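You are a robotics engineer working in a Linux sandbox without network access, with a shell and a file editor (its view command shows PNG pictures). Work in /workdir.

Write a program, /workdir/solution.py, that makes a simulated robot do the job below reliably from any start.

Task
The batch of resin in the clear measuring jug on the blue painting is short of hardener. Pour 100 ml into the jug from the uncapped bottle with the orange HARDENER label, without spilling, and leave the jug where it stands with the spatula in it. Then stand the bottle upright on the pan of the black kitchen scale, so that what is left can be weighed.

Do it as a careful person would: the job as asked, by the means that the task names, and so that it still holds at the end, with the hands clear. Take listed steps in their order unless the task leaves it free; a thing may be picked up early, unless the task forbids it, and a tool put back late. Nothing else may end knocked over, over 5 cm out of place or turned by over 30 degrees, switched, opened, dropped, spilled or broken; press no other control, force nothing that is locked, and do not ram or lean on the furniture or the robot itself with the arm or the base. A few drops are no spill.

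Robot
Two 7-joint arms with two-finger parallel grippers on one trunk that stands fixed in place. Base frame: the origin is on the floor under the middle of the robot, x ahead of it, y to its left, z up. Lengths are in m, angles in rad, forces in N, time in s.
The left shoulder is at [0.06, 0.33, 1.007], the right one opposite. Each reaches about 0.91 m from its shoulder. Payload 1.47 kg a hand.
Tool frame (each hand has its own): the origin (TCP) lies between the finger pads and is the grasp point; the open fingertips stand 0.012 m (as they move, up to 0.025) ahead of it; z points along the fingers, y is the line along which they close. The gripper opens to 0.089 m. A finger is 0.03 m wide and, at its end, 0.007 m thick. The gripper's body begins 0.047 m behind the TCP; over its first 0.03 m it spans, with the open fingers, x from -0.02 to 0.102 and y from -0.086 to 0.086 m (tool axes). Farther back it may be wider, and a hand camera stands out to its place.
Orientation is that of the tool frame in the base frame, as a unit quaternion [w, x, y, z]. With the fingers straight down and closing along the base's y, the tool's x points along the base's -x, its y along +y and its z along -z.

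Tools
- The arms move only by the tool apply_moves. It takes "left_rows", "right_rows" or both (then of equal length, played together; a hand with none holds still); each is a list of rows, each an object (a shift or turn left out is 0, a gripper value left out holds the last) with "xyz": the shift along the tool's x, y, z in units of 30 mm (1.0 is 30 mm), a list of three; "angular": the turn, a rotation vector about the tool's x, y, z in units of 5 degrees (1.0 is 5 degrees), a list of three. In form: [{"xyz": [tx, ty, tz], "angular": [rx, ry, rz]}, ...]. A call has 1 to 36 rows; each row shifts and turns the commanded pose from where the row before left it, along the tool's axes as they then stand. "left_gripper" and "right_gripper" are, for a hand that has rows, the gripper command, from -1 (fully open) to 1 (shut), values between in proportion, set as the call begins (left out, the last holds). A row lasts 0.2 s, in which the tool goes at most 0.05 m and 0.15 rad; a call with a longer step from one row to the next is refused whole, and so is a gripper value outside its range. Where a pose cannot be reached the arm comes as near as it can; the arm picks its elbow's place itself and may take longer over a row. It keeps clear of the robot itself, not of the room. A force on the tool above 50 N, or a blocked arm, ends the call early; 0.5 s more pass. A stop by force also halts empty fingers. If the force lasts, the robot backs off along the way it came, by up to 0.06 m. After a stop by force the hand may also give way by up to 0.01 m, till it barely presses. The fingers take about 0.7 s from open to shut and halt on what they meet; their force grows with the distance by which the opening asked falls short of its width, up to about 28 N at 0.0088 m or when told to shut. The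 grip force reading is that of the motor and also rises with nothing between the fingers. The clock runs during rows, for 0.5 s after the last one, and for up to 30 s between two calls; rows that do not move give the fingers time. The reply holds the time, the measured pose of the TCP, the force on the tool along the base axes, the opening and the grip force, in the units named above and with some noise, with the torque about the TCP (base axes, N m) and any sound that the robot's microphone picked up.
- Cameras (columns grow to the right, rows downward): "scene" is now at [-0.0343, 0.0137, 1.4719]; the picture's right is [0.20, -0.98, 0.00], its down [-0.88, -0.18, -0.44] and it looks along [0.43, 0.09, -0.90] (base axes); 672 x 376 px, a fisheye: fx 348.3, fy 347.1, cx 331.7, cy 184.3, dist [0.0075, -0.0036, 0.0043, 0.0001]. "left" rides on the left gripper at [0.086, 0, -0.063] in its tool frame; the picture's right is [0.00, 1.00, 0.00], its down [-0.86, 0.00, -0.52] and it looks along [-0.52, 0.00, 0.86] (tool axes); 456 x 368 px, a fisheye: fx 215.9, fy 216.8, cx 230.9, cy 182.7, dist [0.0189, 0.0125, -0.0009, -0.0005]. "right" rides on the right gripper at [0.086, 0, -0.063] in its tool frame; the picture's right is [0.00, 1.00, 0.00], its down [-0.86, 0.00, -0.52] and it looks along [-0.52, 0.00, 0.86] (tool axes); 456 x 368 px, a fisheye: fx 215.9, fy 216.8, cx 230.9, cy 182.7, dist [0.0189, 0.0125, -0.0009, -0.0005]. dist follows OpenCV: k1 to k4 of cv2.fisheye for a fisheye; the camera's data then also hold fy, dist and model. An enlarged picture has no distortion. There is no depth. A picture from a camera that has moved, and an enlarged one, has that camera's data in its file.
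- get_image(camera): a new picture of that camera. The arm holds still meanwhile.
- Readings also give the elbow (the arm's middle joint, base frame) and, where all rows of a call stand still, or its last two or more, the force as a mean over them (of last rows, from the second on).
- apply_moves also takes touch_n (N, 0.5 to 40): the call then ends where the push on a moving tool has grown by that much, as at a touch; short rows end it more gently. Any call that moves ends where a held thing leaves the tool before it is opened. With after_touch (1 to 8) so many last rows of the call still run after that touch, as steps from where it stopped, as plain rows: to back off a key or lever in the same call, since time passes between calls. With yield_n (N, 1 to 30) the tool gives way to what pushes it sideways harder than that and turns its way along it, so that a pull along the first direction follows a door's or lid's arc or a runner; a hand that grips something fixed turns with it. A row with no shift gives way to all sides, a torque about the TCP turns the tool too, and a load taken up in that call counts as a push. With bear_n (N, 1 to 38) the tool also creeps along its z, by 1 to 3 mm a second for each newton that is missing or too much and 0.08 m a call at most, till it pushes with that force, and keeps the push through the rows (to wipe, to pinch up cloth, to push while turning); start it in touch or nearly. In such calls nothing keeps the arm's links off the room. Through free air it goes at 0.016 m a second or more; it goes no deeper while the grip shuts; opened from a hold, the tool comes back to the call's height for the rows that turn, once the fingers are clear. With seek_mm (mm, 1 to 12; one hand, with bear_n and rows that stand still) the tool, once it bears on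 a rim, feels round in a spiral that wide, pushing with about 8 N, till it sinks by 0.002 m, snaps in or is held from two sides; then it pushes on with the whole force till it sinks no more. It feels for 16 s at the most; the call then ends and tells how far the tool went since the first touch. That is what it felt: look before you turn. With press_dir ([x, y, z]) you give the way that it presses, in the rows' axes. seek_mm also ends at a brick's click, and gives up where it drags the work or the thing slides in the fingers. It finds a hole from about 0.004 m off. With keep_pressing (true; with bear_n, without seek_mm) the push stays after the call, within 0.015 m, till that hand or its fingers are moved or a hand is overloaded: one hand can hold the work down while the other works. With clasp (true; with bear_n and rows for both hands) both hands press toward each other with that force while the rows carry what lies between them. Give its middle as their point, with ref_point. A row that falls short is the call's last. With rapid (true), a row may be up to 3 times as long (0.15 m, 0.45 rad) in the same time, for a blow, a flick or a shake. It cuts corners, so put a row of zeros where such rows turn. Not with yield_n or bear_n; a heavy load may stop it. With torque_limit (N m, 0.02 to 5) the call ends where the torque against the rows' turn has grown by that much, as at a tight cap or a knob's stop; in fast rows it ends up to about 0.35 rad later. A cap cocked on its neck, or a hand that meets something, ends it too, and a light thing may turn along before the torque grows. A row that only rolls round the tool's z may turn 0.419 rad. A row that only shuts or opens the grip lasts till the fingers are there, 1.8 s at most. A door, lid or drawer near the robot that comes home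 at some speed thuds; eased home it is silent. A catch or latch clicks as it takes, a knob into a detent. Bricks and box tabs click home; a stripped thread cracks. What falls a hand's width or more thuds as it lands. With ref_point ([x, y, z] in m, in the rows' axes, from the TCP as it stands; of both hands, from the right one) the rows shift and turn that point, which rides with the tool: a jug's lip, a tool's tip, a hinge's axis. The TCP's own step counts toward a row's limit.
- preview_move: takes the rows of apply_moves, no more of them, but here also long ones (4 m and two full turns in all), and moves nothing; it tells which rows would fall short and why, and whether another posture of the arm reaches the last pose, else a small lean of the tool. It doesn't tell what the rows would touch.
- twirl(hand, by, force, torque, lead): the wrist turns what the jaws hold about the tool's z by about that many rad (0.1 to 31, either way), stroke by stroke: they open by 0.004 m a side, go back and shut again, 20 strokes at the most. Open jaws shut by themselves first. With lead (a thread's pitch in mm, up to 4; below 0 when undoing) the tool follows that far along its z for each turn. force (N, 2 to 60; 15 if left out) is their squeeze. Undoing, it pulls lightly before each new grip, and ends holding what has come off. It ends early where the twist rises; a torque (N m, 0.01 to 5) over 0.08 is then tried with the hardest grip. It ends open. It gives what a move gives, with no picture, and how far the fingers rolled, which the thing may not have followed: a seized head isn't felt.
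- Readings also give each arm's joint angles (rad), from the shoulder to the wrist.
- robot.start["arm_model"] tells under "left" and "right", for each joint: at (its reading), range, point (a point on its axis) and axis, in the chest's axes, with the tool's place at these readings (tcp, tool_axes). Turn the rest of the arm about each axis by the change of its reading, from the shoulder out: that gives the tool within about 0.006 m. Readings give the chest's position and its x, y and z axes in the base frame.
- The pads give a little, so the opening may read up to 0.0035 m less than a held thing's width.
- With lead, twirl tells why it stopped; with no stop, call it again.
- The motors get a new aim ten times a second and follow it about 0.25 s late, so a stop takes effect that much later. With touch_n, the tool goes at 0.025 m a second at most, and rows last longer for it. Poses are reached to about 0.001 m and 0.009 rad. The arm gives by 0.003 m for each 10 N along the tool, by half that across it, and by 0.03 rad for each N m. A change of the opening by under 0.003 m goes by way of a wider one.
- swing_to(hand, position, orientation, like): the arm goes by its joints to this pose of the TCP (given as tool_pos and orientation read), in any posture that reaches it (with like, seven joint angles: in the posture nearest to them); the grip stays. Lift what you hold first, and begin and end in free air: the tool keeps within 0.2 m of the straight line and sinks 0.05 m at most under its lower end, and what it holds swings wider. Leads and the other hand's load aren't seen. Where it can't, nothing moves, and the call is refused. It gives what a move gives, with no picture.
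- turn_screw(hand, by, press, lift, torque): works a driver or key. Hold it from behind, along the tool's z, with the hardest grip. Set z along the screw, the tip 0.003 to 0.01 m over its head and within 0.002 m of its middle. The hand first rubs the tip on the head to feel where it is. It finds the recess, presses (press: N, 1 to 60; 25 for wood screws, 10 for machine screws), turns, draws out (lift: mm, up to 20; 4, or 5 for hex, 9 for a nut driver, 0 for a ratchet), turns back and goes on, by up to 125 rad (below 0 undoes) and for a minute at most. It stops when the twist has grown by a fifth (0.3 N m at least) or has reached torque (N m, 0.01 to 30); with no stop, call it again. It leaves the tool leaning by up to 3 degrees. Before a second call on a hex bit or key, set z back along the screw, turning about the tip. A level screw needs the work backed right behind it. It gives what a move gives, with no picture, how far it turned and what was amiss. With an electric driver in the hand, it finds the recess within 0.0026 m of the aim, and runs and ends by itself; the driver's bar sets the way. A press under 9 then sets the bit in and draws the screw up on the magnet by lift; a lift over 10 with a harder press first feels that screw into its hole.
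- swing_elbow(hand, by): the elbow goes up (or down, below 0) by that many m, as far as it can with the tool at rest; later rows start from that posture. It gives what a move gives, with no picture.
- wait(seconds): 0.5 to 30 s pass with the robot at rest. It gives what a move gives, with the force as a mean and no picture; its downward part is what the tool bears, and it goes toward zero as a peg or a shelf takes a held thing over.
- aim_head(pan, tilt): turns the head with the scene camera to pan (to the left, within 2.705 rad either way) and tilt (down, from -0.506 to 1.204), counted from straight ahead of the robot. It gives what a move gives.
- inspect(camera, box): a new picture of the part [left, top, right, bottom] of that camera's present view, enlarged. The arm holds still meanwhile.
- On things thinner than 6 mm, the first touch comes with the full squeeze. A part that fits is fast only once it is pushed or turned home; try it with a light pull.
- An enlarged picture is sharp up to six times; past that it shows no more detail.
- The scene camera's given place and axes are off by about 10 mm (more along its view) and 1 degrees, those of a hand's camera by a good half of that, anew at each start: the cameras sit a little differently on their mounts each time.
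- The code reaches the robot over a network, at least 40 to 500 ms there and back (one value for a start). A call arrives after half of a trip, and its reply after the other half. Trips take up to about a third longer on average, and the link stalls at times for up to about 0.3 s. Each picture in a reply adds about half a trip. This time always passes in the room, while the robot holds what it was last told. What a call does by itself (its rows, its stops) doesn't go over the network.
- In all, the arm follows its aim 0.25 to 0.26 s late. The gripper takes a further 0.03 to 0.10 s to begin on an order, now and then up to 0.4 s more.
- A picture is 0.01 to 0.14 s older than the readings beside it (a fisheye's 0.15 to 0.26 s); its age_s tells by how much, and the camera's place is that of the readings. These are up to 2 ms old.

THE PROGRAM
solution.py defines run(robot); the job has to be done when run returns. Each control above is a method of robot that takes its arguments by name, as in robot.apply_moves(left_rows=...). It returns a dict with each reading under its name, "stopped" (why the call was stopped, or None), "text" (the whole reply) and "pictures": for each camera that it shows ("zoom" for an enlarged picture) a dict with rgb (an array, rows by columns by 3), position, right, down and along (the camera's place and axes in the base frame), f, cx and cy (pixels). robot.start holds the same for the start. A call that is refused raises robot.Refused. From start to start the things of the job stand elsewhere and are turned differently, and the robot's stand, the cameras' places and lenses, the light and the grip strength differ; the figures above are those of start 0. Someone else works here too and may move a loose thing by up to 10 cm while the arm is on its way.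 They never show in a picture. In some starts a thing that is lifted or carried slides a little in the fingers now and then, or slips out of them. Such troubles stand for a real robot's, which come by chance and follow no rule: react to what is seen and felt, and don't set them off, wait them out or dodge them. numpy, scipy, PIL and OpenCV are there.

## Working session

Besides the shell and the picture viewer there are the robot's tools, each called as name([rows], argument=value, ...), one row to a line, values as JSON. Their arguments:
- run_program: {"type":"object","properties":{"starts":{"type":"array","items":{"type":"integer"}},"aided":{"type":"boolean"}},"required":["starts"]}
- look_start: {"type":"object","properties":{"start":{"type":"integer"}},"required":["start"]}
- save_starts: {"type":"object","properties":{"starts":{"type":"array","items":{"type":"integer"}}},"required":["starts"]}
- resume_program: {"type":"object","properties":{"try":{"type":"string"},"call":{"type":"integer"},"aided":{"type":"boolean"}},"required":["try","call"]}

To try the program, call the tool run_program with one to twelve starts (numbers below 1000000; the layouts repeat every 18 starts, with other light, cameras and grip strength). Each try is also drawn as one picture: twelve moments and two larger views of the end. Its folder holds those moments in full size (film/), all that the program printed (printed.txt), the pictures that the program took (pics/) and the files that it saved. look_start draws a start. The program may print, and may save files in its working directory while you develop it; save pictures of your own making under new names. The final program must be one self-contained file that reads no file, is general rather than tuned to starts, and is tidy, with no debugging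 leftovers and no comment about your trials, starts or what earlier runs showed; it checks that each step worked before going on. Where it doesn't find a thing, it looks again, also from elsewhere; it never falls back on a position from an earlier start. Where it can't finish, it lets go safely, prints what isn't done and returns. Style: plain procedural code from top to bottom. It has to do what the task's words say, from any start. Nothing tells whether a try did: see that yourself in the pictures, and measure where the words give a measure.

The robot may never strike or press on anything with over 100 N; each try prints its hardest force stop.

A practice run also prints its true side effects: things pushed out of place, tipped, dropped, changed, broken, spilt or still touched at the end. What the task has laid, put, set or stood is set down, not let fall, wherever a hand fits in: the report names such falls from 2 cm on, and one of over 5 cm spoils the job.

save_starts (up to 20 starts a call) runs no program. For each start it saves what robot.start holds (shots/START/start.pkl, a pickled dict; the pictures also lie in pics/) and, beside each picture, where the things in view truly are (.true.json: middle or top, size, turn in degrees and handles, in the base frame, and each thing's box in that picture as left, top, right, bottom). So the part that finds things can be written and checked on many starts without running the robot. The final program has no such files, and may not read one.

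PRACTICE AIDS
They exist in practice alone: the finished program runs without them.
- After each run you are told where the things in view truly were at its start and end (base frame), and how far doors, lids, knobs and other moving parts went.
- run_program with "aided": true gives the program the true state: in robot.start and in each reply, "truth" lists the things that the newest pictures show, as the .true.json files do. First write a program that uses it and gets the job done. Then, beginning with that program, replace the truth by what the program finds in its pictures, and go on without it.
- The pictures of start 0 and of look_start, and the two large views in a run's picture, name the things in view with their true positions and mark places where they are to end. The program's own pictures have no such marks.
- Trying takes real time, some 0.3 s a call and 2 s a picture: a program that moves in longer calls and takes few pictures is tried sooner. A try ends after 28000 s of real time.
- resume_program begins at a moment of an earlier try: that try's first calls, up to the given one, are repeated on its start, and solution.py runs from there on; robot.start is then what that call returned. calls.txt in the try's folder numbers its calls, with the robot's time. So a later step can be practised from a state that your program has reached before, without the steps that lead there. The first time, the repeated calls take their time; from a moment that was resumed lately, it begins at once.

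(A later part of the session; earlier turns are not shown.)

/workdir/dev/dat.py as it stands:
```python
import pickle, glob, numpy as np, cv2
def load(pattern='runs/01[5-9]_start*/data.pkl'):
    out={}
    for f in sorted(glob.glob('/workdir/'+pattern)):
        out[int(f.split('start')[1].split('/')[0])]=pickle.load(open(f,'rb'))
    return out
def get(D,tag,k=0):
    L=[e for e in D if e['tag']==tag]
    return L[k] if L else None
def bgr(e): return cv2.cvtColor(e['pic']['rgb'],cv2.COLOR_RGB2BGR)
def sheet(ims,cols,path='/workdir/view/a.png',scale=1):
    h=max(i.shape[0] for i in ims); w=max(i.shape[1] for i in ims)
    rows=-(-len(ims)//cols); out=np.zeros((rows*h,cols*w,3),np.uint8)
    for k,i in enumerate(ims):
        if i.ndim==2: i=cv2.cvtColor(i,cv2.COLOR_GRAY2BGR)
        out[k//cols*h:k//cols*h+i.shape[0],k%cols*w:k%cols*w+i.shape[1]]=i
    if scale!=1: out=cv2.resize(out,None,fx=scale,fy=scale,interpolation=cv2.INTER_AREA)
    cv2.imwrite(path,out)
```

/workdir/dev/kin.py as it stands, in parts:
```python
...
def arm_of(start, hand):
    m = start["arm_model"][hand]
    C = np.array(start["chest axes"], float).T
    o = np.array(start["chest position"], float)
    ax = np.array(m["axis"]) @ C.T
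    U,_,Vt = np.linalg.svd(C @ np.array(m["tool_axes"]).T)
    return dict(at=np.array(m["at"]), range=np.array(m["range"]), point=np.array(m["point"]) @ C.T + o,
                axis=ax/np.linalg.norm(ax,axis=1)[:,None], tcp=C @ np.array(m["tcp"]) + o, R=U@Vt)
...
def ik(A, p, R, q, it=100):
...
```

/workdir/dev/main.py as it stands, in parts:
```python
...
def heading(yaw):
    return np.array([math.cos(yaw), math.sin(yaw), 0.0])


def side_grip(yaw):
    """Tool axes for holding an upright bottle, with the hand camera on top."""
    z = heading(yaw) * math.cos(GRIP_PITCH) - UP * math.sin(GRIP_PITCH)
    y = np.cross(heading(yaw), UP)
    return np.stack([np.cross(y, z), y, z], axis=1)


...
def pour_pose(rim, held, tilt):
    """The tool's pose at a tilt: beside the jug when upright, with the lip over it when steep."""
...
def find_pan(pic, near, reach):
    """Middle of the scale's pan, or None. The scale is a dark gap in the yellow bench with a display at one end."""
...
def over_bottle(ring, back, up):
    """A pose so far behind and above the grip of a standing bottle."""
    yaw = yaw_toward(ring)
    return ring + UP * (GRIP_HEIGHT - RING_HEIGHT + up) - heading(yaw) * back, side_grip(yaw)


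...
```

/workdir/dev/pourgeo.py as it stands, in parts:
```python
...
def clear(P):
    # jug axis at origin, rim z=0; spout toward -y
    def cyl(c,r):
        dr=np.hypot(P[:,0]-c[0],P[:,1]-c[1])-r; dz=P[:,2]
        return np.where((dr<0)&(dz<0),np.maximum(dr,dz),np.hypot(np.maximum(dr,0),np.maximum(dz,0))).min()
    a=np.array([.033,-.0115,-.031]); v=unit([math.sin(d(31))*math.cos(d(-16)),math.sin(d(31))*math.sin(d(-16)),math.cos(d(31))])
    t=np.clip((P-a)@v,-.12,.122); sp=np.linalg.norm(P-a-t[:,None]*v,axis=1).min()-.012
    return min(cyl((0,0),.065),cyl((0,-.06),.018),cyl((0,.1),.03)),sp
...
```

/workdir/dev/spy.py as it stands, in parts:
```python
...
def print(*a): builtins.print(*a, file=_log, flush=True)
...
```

```bash
cd /workdir && for s in 26 28; do echo == $s; cut -c1-190 runs/016_start$s/log.txt; done
```

```text
== 26
  shift left [-1.8  0.9 -0.9]
  shift right [-2.4  5.1  1.8]
  ring 0.56 [ 556. -114. 1046.] err [-16.8  -2.4  19.1] 8.3
  rim 0.38 [ 534.  425. 1086.] err [-9.3  1.   7. ] 9.6
  ring 0.59 [ 574. -114. 1026.] err [ 1.1 -2.  -1.4] 18.1
  ring 0.64 [ 572. -113. 1029.] err [-1.2 -1.4  2.2] 20.4
  held 0.53 [-0.6  2.1 -2.8] tilt 0 open 0.0887 0.1 26.2
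  held 0.55 [ 0.2 -0.  -3.9] tilt 0 open 0.0681 26.3 29.7
  held 0.54 [ 0.2 -0.  -3.9] tilt 0 open 0.0681 26.0 31.6
  held 0.51 [ 0.2 -0.  -3.9] tilt 0 open 0.0681 25.8 33.9
  rim 0.52 [ 543.  424. 1077.] err [-0.   0.2 -2.4] 39.2
  weigh 90 374.1 132.9 real 172
  rim 0.51 [ 543.  422. 1078.] err [ 0.3 -1.5 -0.7] 133.8
  held 0.52 [ 0.8 -0.  -3.9] tilt 70 open 0.0681 26.2 141.0
  peak 87.2 [1.141, -1.372, -1.117, 2.532, -1.031, 0.41, 1.651]
  weigh 30 318.0 186.6 real 306
Tipped to 86.9 degrees: 56 g poured so far.
  rim 0.51 [ 543.  422. 1078.] err [-0.4 -1.7 -0.5] 187.6
  held 0.42 [-4.2 -0.  -7.8] tilt 68 open 0.0673 26.0 194.8
  peak 85.3 [1.15, -1.368, -1.124, 2.515, -1.044, 0.429, 1.628]
  weigh 30 315.5 240.4 real 412
Tipped to 85.2 degrees: 59 g poured so far.
  rim 0.51 [ 543.  423. 1078.] err [-0.3 -0.7 -0.9] 241.4
  held 0.36 [ -8.5  -0.5 -10.8] tilt 67 open 0.0673 25.8 248.6
  peak 85.28 [1.15, -1.349, -1.145, 2.513, -1.035, 0.396, 1.606]
  weigh 30 317.0 294.3 real 519
Tipped to 85.1 degrees: 57 g poured so far.
  rim 0.51 [ 543.  422. 1077.] err [-0.2 -1.2 -1.7] 295.2
  held 0.31 [ -4.1  -0.4 -28.2] tilt 67 open 0.0673 25.5 302.4
The bottle has slid in the fingers; setting it down to grip it anew.
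  held 0.37 [ -5.1   0.1 -28.2] tilt 12 open 0.0673 25.6 314.7
  STOP apply_moves stopped in row 19 (left hand): the force on the tool changed by as much as was asked; the  321.1
  weigh 2 314.0 323.7 real 584
  STOP apply_moves stopped in row 2 (left hand): the force on the tool changed by as much as was asked; the c 324.7
  weigh 2 288.5 327.3 real 589
  STOP apply_moves stopped in row 2 (left hand): the force on the tool changed by as much as was asked; the c 328.3
  weigh 2 304.8 330.9 real 595
  STOP apply_moves stopped in row 2 (left hand): the force on the tool changed by as much as was asked; the c 331.9
  weigh 2 306.8 334.5 real 602
  STOP apply_moves stopped in row 2 (left hand): the force on the tool changed by as much as was asked; the c 335.5
  weigh 2 311.9 338.1 real 608
Stopped, as nothing bears the bottle. About 57 g poured. Not done: pour 100 ml of hardener into the jug; stand the bottle on the scale.
  held 0.34 [ -4.9   0.2 -30.3] tilt 10 open 0.0673 26.1 340.5
  STOP apply_moves stopped in row 13 (left hand): the force on the tool changed by as much as was asked; the  345.8
  weigh 2 299.7 348.4 real 626
  STOP apply_moves stopped in row 2 (left hand): the force on the tool changed by as much as was asked; the c 349.4
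  weigh 2 308.9 352.0 real 633
  STOP apply_moves stopped in row 2 (left hand): the force on the tool changed by as much as was asked; the c 353.0
  weigh 2 301.7 355.6 real 638
  STOP apply_moves stopped in row 2 (left hand): the force on the tool changed by as much as was asked; the c 356.6
  weigh 2 315.0 359.2 real 644
  STOP apply_moves stopped in row 3 (left hand): the force on the tool changed by as much as was asked; the c 360.3
  weigh 2 326.2 362.9 real 650
The bottle could not be put back: nothing bears the bottle
== 28
  shift left [-4.2  1.8  3. ]
  shift right [-2.1 -1.5  0. ]
  ring 0.54 [ 555.   25. 1019.] err [-14.4   6.1  -7.9] 8.6
  rim 0.39 [ 536.  422. 1082.] err [-6.8 -1.1  2.5] 10.0
  ring 0.57 [ 567.   19. 1029.] err [-1.9 -0.2  1.9] 18.9
  ring 0.61 [ 568.   18. 1026.] err [-0.6 -1.4 -0.7] 21.0
  held 0.39 [-0.3  0.3 -0.9] tilt 0 open 0.0888 0.2 27.2
  held 0.42 [ 0.2 -1.2 -0.9] tilt 0 open 0.0685 27.8 30.9
  held 0.4 [ 0.3 -1.2 -0.9] tilt 0 open 0.0685 28.1 32.9
  held 0.41 [ 0.3 -0.7 -0.9] tilt 0 open 0.0685 27.3 35.4
  rim 0.51 [ 542.  423. 1081.] err [-1.5 -0.8  2.2] 39.2
  weigh 90 373.1 133.2 real 170
  rim 0.51 [ 542.  424. 1081.] err [-1.4  0.3  1.8] 134.2
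  held 0.45 [ 0.2 -1.3 -0.9] tilt 70 open 0.0685 27.8 141.5
  peak 87.06 [1.248, -1.566, -1.096, 2.501, -1.251, 0.599, 1.778]
  weigh 30 326.7 187.4 real 333
Tipped to 87.0 degrees: 46 g poured so far.
  rim 0.5 [ 542.  423. 1080.] err [-0.7 -0.1  1.5] 188.5
  held 0.44 [ 0.2 -1.3 -0.9] tilt 70 open 0.0681 27.6 195.8
  peak 88.4 [1.258, -1.583, -1.098, 2.498, -1.253, 0.602, 1.791]
  weigh 30 287.0 241.7 real 464
  weigh 30 289.0 273.0 real 503
Tipped to 88.5 degrees: 85 g poured so far.
  rim 0.5 [ 542.  425. 1080.] err [-1.2  1.   1. ] 274.0
  held 0.44 [ 0.2 -0.7 -0.9] tilt 70 open 0.0681 28.0 281.3
  peak 88.27 [1.257, -1.574, -1.094, 2.496, -1.241, 0.602, 1.787]
  weigh 30 274.2 327.2 real 619
  weigh 30 268.6 358.5 real 658
Tipped to 88.2 degrees: 102 g poured so far.
  pan None err  359.5
  pan [ 533. -273.  877.] err [-5.4 -3.2 -1.2] 362.1
  pan [ 723. -111.  877.] err [185.5 158.6  -1.2] 371.6
  pan [925.  42. 877.] err [386.8 311.7  -1.2] 376.0
  SHORT left [ 925.   42. 1100.] [-52.1 -40.5  -0.4] [ 3.  -0.1 -1.5] [0.463, 1.208, -0.23, 0.298, -0.178, 0.649, 0.461]
  SHORT left [ 925.   42. 1100.] [-50.6 -38.3   0.2] [ 3.   0.1 -1.5] [0.469, 1.15, -0.229, 0.401, -0.194, 0.606, 0.471]
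Stopped, as the left hand did not get to [0.9 0.  1.1]. About 102 g poured. Not done: stand the bottle on the scale.
  held 0.43 [ 0.2 -0.7 -0.9] tilt 0 open 0.0681 27.7 385.5
  STOP apply_moves stopped in row 16 (left hand): the force on the tool changed by as much as was asked; the  391.6
  weigh 2 37.7 394.2 real 720
```

```bash
cd /workdir && for s in 27 29; do echo == $s; grep -vE "rim|weigh 30|peak|shift" runs/016_start$s/log.txt | cut -c1-120; done; cd dev && python3 - <<'E'
from dat import *
D=pickle.load(open('/workdir/runs/016_start28/data.pkl','rb'))
ims=[e[1]['rgb'][...,::-1] for e in D if e[0]=='pan']
D=pickle.load(open('/workdir/runs/016_start26/data.pkl','rb'))
H=[e[1]['rgb'][...,::-1] for e in D if e[0]=='circle' and not np.allclose(e[6],np.eye(3))]
ims+=[H[4],H[6],H[7],H[8]]
sheet(ims,4)
E
```

```text
== 27
  ring 0.58 [ 512. -172. 1019.] err [-18.5  -1.3  -7.8] 8.6
  ring 0.55 [ 533. -172. 1027.] err [ 2.  -1.1  0.1] 23.7
  ring 0.6 [ 531. -172. 1029.] err [ 0.4 -0.7  1.7] 26.0
  held 0.49 [-0.6  0.8 -1.1] tilt 0 open 0.0886 0.1 31.9
  held 0.53 [-0.1 -0.8 -1.1] tilt 0 open 0.069 27.7 35.3
  held 0.51 [-0.1 -0.8 -1.1] tilt 0 open 0.069 28.4 38.1
  held 0.51 [ 0.4 -0.8 -1.1] tilt 0 open 0.069 27.9 40.5
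  weigh 90 375.8 140.0 real 174
  held 0.54 [ 1.9 -0.8 -1.1] tilt 70 open 0.0687 28.3 148.2
Tipped to 86.9 degrees: 59 g poured so far.
  held 0.54 [ 2.5 -0.8 -1.1] tilt 70 open 0.0687 28.1 203.1
Tipped to 87.3 degrees: 83 g poured so far.
  held 0.54 [ 2.5 -0.3 -1.1] tilt 71 open 0.0687 27.7 288.4
Tipped to 87.5 degrees: 103 g poured so far.
  pan [ 493. -321.  879.] err [ 4.7 -1.3  1.2] 366.5
  pan [ 481. -321.  879.] err [-7.3 -1.3  1.2] 375.1
  held 0.53 [ 2.5 -0.8 -1.1] tilt 1 open 0.0687 27.9 375.1
  STOP apply_moves stopped in row 18 (left hand): the force on the tool changed by as much as was asked; the  381.5
  weigh 2 216.1 384.1 real 657
  STOP apply_moves stopped in row 3 (left hand): the force on the tool changed by as much as was asked; the c 385.4
  weigh 2 256.9 388.0 real 664
  STOP apply_moves stopped in row 3 (left hand): the force on the tool changed by as much as was asked; the c 389.1
  weigh 2 33.6 391.7 real 672
  ring 0.57 [ 478. -323. 1046.] err [ 1.8 -1.3  0.8] 396.4
Done: about 103 g of hardener poured, and the bottle stands on the scale.
== 29
  ring 0.56 [ 495.   21. 1028.] err [-18.7  -1.6   1.3] 9.2
  ring 0.54 [ 517.   25. 1028.] err [3.1 1.9 1.1] 25.0
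  ring 0.6 [ 514.   25. 1030.] err [0.5 1.7 3.2] 27.4
  held 0.39 [-1.8 -1.7 -3.4] tilt 0 open 0.089 0.0 33.3
  held 0.39 [-0.7 -0.1 -4.2] tilt 0 open 0.069 27.9 37.0
  held 0.39 [-0.7 -0.1 -4.2] tilt 0 open 0.069 27.9 39.2
  held 0.38 [-0.7 -0.1 -4.2] tilt 0 open 0.069 27.5 41.7
  weigh 90 375.1 139.3 real 171
  held 0.37 [-0.2 -0.1 -4.2] tilt 70 open 0.069 28.2 147.7
Tipped to 86.9 degrees: 54 g poured so far.
  held 0.37 [-0.2 -0.1 -4.2] tilt 70 open 0.069 28.0 202.3
Tipped to 87.8 degrees: 82 g poured so far.
  held 0.37 [-0.2 -0.1 -4.2] tilt 71 open 0.069 28.0 288.3
Tipped to 87.9 degrees: 102 g poured so far.
  pan [ 489. -324.  881.] err [ 0.8 -3.8  2.7] 366.8
  pan [ 486. -324.  881.] err [-2.2 -3.8  2.7] 375.8
  held 0.38 [ 0.2 -0.2 -5. ] tilt 0 open 0.069 28.2 375.8
  STOP apply_moves stopped in row 18 (left hand): the force on the tool changed by as much as was asked; the  382.3
  weigh 2 35.7 385.0 real 641
  ring 0.55 [ 487. -323. 1048.] err [0.9 0.8 3.3] 390.0
Done: about 102 g of hardener poured, and the bottle stands on the scale.
```

View /workdir/view/a.png

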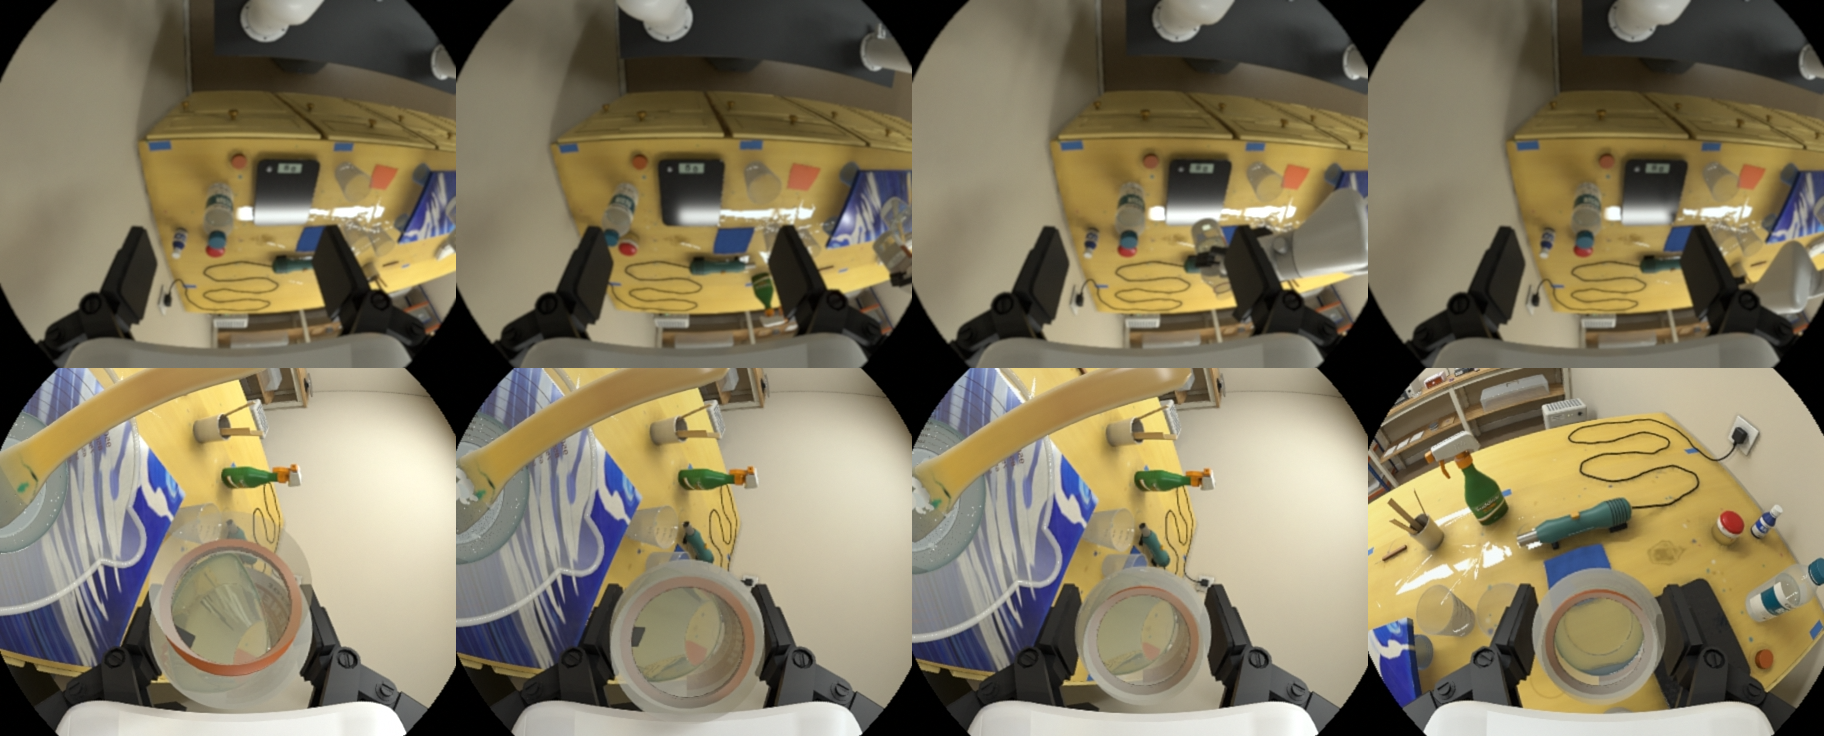

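```bash
cd /workdir
cd dev && cat > k4.py <<'E'
from kin import *
import json, pourgeo
import main as M
np.set_printoptions(precision=2, suppress=True, linewidth=220)
d=math.radians
s = pickle.load(open('/workdir/shots/0/start.pkl', 'rb')); A = arm_of(s, 'left')
print([np.round(j['range'],2).tolist() for j in s['arm_model']['left']['joints']] if 'joints' in s['arm_model']['left'] else s['arm_model']['left'].keys())
def follow(q,path):
    Q=[]; bad=0
    for (p0,R0),(p1,R1) in zip(path,path[1:]):
        rv=Rot.from_matrix(R0.T@R1).as_rotvec(); n=int(max(np.linalg.norm(p1-p0)/.02,np.linalg.norm(rv)/.06))+1
        for i in range(1,n+1):
            q,ok=ik(A,p0+(p1-p0)*i/n,R0@Rot.from_rotvec(rv*i/n).as_matrix(),q,30); bad+=not ok; Q.append(q)
    return np.array(Q),bad
held=M.side_grip(0).T@M.UP*(M.RING_HEIGHT-M.GRIP_HEIGHT)
if __name__=='__main__':
  for yaw,az in ((15,85),(0,90),(10,100),(20,110),(-10,80)):
    M.POUR_YAW=d(yaw); M.POUR_WAY=M.heading(d(az))
    out=[]
    for t in (0,30,55,62,70,76,82,90):
        p,R=M.pour_pose(np.zeros(3),held,t); Q=R@M.side_grip(M.POUR_YAW).T
        c=pourgeo.clear(np.vstack([pourgeo.HAND@R.T+p,(pourgeo.BOT-[0,0,M.GRIP_HEIGHT])@Q.T+p])); out.append('%d:%d/%d'%(t,c[0]*1000,c[1]*1000))
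    print(yaw,az,*out)
    for jx,jy in ((.543,.3735),(.543,.4235),(.443,.4235),(.443,.3235),(.543,.3235)):
        ring=np.array([jx+.02,jy-.45,1.0275]); rim=np.array([jx,jy,1.079])
        q,ok=ik(A,*M.over_bottle(ring,.09,.27),M.WRIST_ON_TOP)
        path=[M.over_bottle(ring,.09,.27),M.over_bottle(ring,0,0),M.over_bottle(ring,0,.13)]+[M.pour_pose(rim,held,t) for t in (0,20,40,55,70,82,91)]
        Q,bad=follow(q,path)
        print('   ',jx,jy,ok,bad,'end',Q[-1],'min',Q.min(0),'max',Q.max(0),'step',round(np.abs(np.diff(Q,axis=0)).max(),2))
E
python3 k4.py; sed -n 1,40p kin.py
```

```text
dict_keys(['at', 'range', 'point', 'axis', 'slides', 'tcp', 'tool_axes'])
15 85 0:115/177 30:92/139 55:42/100 62:33/90 70:23/77 76:22/74 82:21/69 90:30/69
    0.543 0.3735 True 0 end [ 1.06 -1.06 -1.03  2.63 -0.56  0.09  1.45] min [ 0.74 -1.06 -1.03  1.94 -1.85  0.09  1.1 ] max [ 1.06  0.25 -0.06  2.63 -0.56  0.96  2.09] step 0.09
    0.543 0.4235 True 0 end [ 1.02 -1.18 -1.07  2.59 -0.5   0.22  1.3 ] min [ 0.68 -1.18 -1.07  2.05 -1.87  0.22  1.14] max [ 1.02  0.16 -0.08  2.59 -0.5   0.89  2.13] step 0.09
    0.443 0.4235 True 0 end [ 0.77 -1.55 -0.92  2.8  -0.64  0.5   1.46] min [ 0.74 -1.55 -0.92  2.24 -1.84  0.45  1.19] max [ 0.98 -0.07  0.05  2.8  -0.64  1.09  2.17] step 0.09
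    0.443 0.3235 True 0 end [ 0.83 -1.27 -0.77  2.88 -0.79  0.18  1.83] min [ 0.82 -1.27 -0.77  2.08 -1.89  0.18  1.11] max [ 1.02  0.14  0.15  2.88 -0.79  1.21  2.14] step 0.09
    0.543 0.3235 True 0 end [ 1.09 -0.9  -0.98  2.64 -0.62 -0.05  1.63] min [ 0.8  -0.9  -0.98  1.83 -1.8  -0.05  1.05] max [ 1.09  0.35 -0.03  2.64 -0.62  1.04  2.04] step 0.1
0 90 0:113/171 30:86/128 55:32/93 62:20/85 70:8/72 76:6/71 82:8/68 90:14/68
    0.543 0.3735 True 0 end [ 1.05 -0.63 -1.23  2.7  -0.85 -0.71  1.61] min [ 0.63 -0.63 -1.23  1.94 -1.85 -0.71  1.1 ] max [ 1.05  0.25 -0.07  2.7  -0.85  0.63  2.09] step 0.09
    0.543 0.4235 True 0 end [ 1.09 -1.07 -1.29  2.72 -0.74 -0.38  1.24] min [ 0.69 -1.07 -1.29  2.05 -1.87 -0.38  1.02] max [ 1.09  0.16 -0.08  2.72 -0.74  0.67  2.13] step 0.09
    0.443 0.4235 True 0 end [ 0.69 -1.43 -1.16  2.98 -0.89 -0.09  1.34] min [ 0.67 -1.44 -1.16  2.24 -1.84 -0.09  1.04] max [ 0.98 -0.07  0.05  2.98 -0.89  0.84  2.17] step 0.09
    0.443 0.3235 True 0 end [ 0.34 -0.69 -0.53  3.01 -0.85 -0.81  1.87] min [ 0.29 -0.96 -0.53  2.08 -1.89 -0.81  1.11] max [ 1.02  0.14  0.04  3.01 -0.85  0.9   2.14] step 0.09
    0.543 0.3235 True 0 end [ 0.18 -0.19 -0.34  2.67 -0.8  -1.05  1.99] min [ 0.14 -0.52 -0.34  1.83 -1.8  -1.05  1.05] max [ 0.93  0.35 -0.06  2.67 -0.8   0.69  2.04] step 0.12
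10 100 0:109/157 30:82/114 55:33/82 62:21/73 70:9/63 76:6/61 82:7/59 90:14/61
    0.543 0.3735 True 0 end [ 1.31 -1.37 -1.16  2.53 -2.58  0.41  3.03] min [ 0.35 -1.37 -1.16  1.94 -2.58 -0.07  1.1 ] max [ 1.31  0.25 -0.07  2.53 -0.92  0.76  3.03] step 0.31
    0.543 0.4235 True 0 end [ 0.18 -0.18 -0.57  2.64 -0.87 -1.05  2.  ] min [ 0.12 -0.55 -0.57  2.05 -1.87 -1.05  1.14] max [ 0.9   0.16 -0.08  2.64 -0.87  0.69  2.13] step 0.1
    0.443 0.4235 True 0 end [ 0.38 -0.84 -0.87  2.98 -0.98 -0.64  1.75] min [ 0.33 -1.06 -0.87  2.24 -1.84 -0.64  1.19] max [ 0.98 -0.07  0.05  2.98 -0.92  0.89  2.17] step 0.09
    0.443 0.3235 True 0 end [ 1.11 -1.47 -0.91  2.86 -2.38  0.55  3.03] min [ 0.49 -1.47 -0.91  2.08 -2.38  0.09  1.11] max [ 1.11  0.14  0.04  2.86 -0.9   1.01  3.03] step 0.16
    0.543 0.3235 True 0 end [ 1.46 -1.4  -1.14  2.58 -2.59  0.61  3.03] min [ 0.5  -1.4  -1.14  1.83 -2.59  0.04  1.05] max [ 1.46  0.35 -0.06  2.58 -0.88  0.84  3.03] step 0.2
20 110 0:107/140 30:78/97 55:30/69 62:21/61 70:9/52 76:6/51 82:4/49 90:9/51
    0.543 0.3735 True 0 end [ 1.39 -1.42 -1.12  2.6  -2.59  0.73  3.03] min [ 0.47 -1.42 -1.12  1.94 -2.59  0.13  1.1 ] max [ 1.39  0.25 -0.07  2.6  -0.92  0.91  3.03] step 0.16
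    0.543 0.4235 True 0 end [ 1.24 -1.39 -1.15  2.55 -2.59  0.54  3.03] min [ 0.38 -1.39 -1.15  2.04 -2.59  0.04  1.14] max [ 1.24  0.16 -0.08  2.55 -0.95  0.82  3.03] step 0.2
    0.443 0.4235 True 0 end [ 0.81 -1.44 -0.97  2.81 -2.41  0.37  3.03] min [ 0.37 -1.44 -0.97  2.24 -2.41  0.08  1.19] max [ 0.98 -0.07  0.05  2.81 -0.92  0.98  3.03] step 0.14
    0.443 0.3235 True 0 end [ 1.28 -1.53 -0.86  2.91 -2.37  0.93  3.03] min [ 0.55 -1.53 -0.86  2.07 -2.37  0.31  1.11] max [ 1.28  0.14  0.05  2.91 -0.9   1.14  3.03] step 0.13
    0.543 0.3235 True 2 end [ 1.56 -1.44 -1.11  2.63 -2.6   0.94  3.03] min [ 0.56 -1.44 -1.11  1.83 -2.6   0.24  1.05] max [ 1.56  0.35 -0.06  2.63 -0.88  0.99  3.03] step 0.2
-10 80 0:118/182 30:90/142 55:32/101 62:20/92 70:7/80 76:5/74 82:7/69 90:14/69
    0.543 0.3735 True 0 end [ 1.2  -1.26 -1.26  2.74 -0.59 -0.21  1.02] min [ 0.76 -1.26 -1.26  1.94 -1.85 -0.21  0.91] max [ 1.2   0.25 -0.07  2.74 -0.59  0.62  2.09] step 0.09
    0.543 0.4235 True 0 end [ 1.13 -1.43 -1.26  2.69 -0.51 -0.    0.87] min [ 0.72 -1.43 -1.26  2.05 -1.87 -0.    0.78] max [ 1.13  0.16 -0.08  2.69 -0.51  0.67  2.13] step 0.09
    0.443 0.4235 True 0 end [ 0.76 -1.74 -1.19  2.93 -0.68  0.27  1.05] min [ 0.74 -1.74 -1.19  2.24 -1.84  0.27  0.85] max [ 0.98 -0.07  0.05  2.93 -0.68  0.84  2.17] step 0.09
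    0.443 0.3235 True 0 end [ 0.86 -1.21 -1.04  3.03 -0.82 -0.32  1.41] min [ 0.79 -1.25 -1.04  2.08 -1.89 -0.32  1.09] max [ 1.02  0.14  0.04  3.03 -0.82  0.81  2.14] step 0.09
    0.543 0.3235 True 0 end [ 1.28 -0.99 -1.26  2.74 -0.68 -0.46  1.24] min [ 0.78 -0.99 -1.26  1.83 -1.8  -0.46  1.02] max [ 1.28  0.35 -0.06  2.74 -0.68  0.57  2.04] step 0.1
import sys; sys.path.insert(0,'/workdir/dev')
from lib import *
def arm_of(start, hand):
    m = start["arm_model"][hand]
    C = np.array(start["chest axes"], float).T
    o = np.array(start["chest position"], float)
    ax = np.array(m["axis"]) @ C.T
    U,_,Vt = np.linalg.svd(C @ np.array(m["tool_axes"]).T)
    return dict(at=np.array(m["at"]), range=np.array(m["range"]), point=np.array(m["point"]) @ C.T + o,
                axis=ax/np.linalg.norm(ax,axis=1)[:,None], tcp=C @ np.array(m["tcp"]) + o, R=U@Vt)
def rodr(a, t):
    K = np.array([[0, -a[2], a[1]], [a[2], 0, -a[0]], [-a[1], a[0], 0]])
    return np.eye(3) + math.sin(t) * K + (1 - math.cos(t)) * K @ K
def fk(A, q):
    R = np.eye(3); t = np.zeros(3); P = []; W = []
    for i in range(7):
        P.append(R @ A["point"][i] + t); W.append(R @ A["axis"][i])
        Q = rodr(A["axis"][i], q[i] - A["at"][i])
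        t = R @ (A["point"][i] - Q @ A["point"][i]) + t
        R = R @ Q
    return R @ A["tcp"] + t, R @ A["R"], np.array(P), np.array(W)
def ik(A, p, R, q, it=100):
    q = np.array(q, float)
    for _ in range(it):
        p1, R1, P, W = fk(A, q)
        e = np.r_[p - p1, 0.3*Rot.from_matrix(R @ R1.T).as_rotvec()]
        if np.linalg.norm(e) < 1e-4: return q, True
        J = np.r_[np.cross(W, p1 - P).T, 0.3*W.T]
        dq = J.T @ np.linalg.solve(J @ J.T + 1e-4 * np.eye(6), e)
        dq *= min(1, 0.3 / np.abs(dq).max())
        q = np.clip(q + dq, A["range"][:, 0] + 0.02, A["range"][:, 1] - 0.02)
    return q, False
if __name__ == '__main__':
    np.set_printoptions(precision=2, suppress=True, linewidth=200)
    s = pickle.load(open('/workdir/shots/0/start.pkl', 'rb'))
    A = arm_of(s, 'left')
    s4 = pickle.load(open('/workdir/shots/17/start.pkl', 'rb'))
    print(fk(A, s4['left_joint angles'])[:2], s4['left_tool_pos'])
    print(fk(A, np.zeros(7)))
    for k in range(18):
```

```bash
cd /workdir && cat dev/mk.sh && wc -l dev/*.py && cat dev/spy.py
```

```text
#!/bin/bash
cat "$@" > /workdir/solution.py
   37 dev/aid.py
   92 dev/c1.py
   18 dev/dat.py
   25 dev/e1.py
   27 dev/e2.py
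   35 dev/e3.py
   23 dev/e4.py
   17 dev/e5.py
   18 dev/e6.py
   56 dev/e7.py
   44 dev/e8.py
   53 dev/e9.py
   39 dev/k2.py
   34 dev/k3.py
   29 dev/k4.py
   50 dev/kin.py
   45 dev/lib.py
  667 dev/main.py
   16 dev/montage.py
   10 dev/mv.py
   17 dev/p1.py
   16 dev/p2.py
   34 dev/p3.py
   19 dev/p4.py
   49 dev/pourgeo.py
   97 dev/see.py
   59 dev/spy.py
   20 dev/v5.py
    7 dev/v6.py
 1653 total

# ---- practice wrapper
import builtins, pickle, time as _time
np.set_printoptions(precision=1, suppress=True, linewidth=200)
_log = open("log.txt", "a"); _T = {}; _DATA = []; _t0 = _time.time()
def print(*a): builtins.print(*a, file=_log, flush=True)
_J = []
def _note(r):
    for t in r.get("truth") or []: _T[t["name"]] = t
class _Spy:
    def __init__(s, r): s.r = r; s.start = r.start; s.Refused = r.Refused; _note(r.start)
    def __getattr__(s, name):
        def call(**kw):
            t = _time.time(); r = getattr(s.r, name)(**kw); _note(r)
            if "time_s" in r: _T["t"] = r["time_s"]
            if r.get("stopped"): print("  STOP", name, r["stopped"][:90], _T["t"])
            if _time.time() - t > 100: print("  slow call", name, round(_time.time() - t))
            for l in r["text"].split("\n"):
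                if "sound" in l or "thud" in l: print("  SOUND", l[:100])
            return r
        return call
_fc = find_circle
def find_circle(pic, image, radius, gap, near, reach, rise, axes=np.eye(3)):
    c, sc = _fc(pic, image, radius, gap, near, reach, rise, axes)
    hand = not np.allclose(axes, np.eye(3)); err = ""
    if radius == RIM_RADIUS and "measuring jug" in _T: err = (c - np.array(_T["measuring jug"]["centre"]) - [.002, -.0175, .07]) * 1000
    elif "hardener bottle" in _T and not hand: err = (c - np.array(_T["hardener bottle"]["centre"]) - [0, 0, .076]) * 1000
    if hand: print("  held", round(float(sc), 2), grip_error(c) * 1000, "tilt", _T.get("hardener bottle", {}).get("tilt"), "open", _J[0].reply["left_opening"], _J[0].reply["left_finger_force"], _T.get("t"))
    else: print("  rim" if radius == RIM_RADIUS else "  ring", round(float(sc), 2), np.round(c * 1000), "err", err, _T.get("t"))
    _DATA.append(("circle", pic, radius, near, reach, rise, axes, c, sc))
    return c, sc
_fp = find_pan
def find_pan(pic, near, reach):
    c = _fp(pic, near, reach); _DATA.append(("pan", pic, near, reach, c))
    print("  pan", None if c is None else np.round(c * 1000), "err", (c - _T["kitchen scale pan"]["top"]) * 1000 if c is not None and "kitchen scale pan" in _T else "", _T.get("t"))
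    return c
_ph = prepare_hand
def prepare_hand(job, hand):
    _J[:] = [job]; _ph(job, hand); print("  shift", hand, job.shift[hand] * 1000)
_fo = follow
def follow(job, poses, hand="left", **o):
    ok = _fo(job, poses, hand, **o); p, R = pose_of(job.reply, hand)
    if not ok and not job.reply["stopped"]: print("  SHORT", hand, np.round(poses[-1][0] * 1000), (p - poses[-1][0]) * 1000, np.degrees(turn_between(R, poses[-1][1])), job.reply[hand + "_joint angles"])
    a = math.degrees(math.acos(min((R @ side_grip(0).T @ UP)[2], 1)))
    if hand == "left" and job.holding and a > 75: print("  peak", round(a, 2), job.reply["left_joint angles"])
    return ok
_we = weigh
def weigh(job, s):
    m = _we(job, s); print("  weigh", s, round(m, 1), _T.get("t"), "real", round(_time.time() - _t0)); return m
_run = run
def run(robot):
    _run(_Spy(robot))
    pickle.dump(_DATA, open("data.pkl", "wb"))
    pic = robot.get_image(camera="right")["pictures"]["right"]
    pans = [e[-1] for e in _DATA if e[0] == "pan" and e[-1] is not None]
    if pans:
        u, v = project(pic, pans[-1] - [.05, 0, 0])
        z = robot.inspect(camera="right", box=[int(u - 55), int(v - 55), int(u + 55), int(v + 55)])["pictures"]["zoom"]
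        cv2.imwrite("display.png", z["rgb"][::-1, ::-1, ::-1])
```

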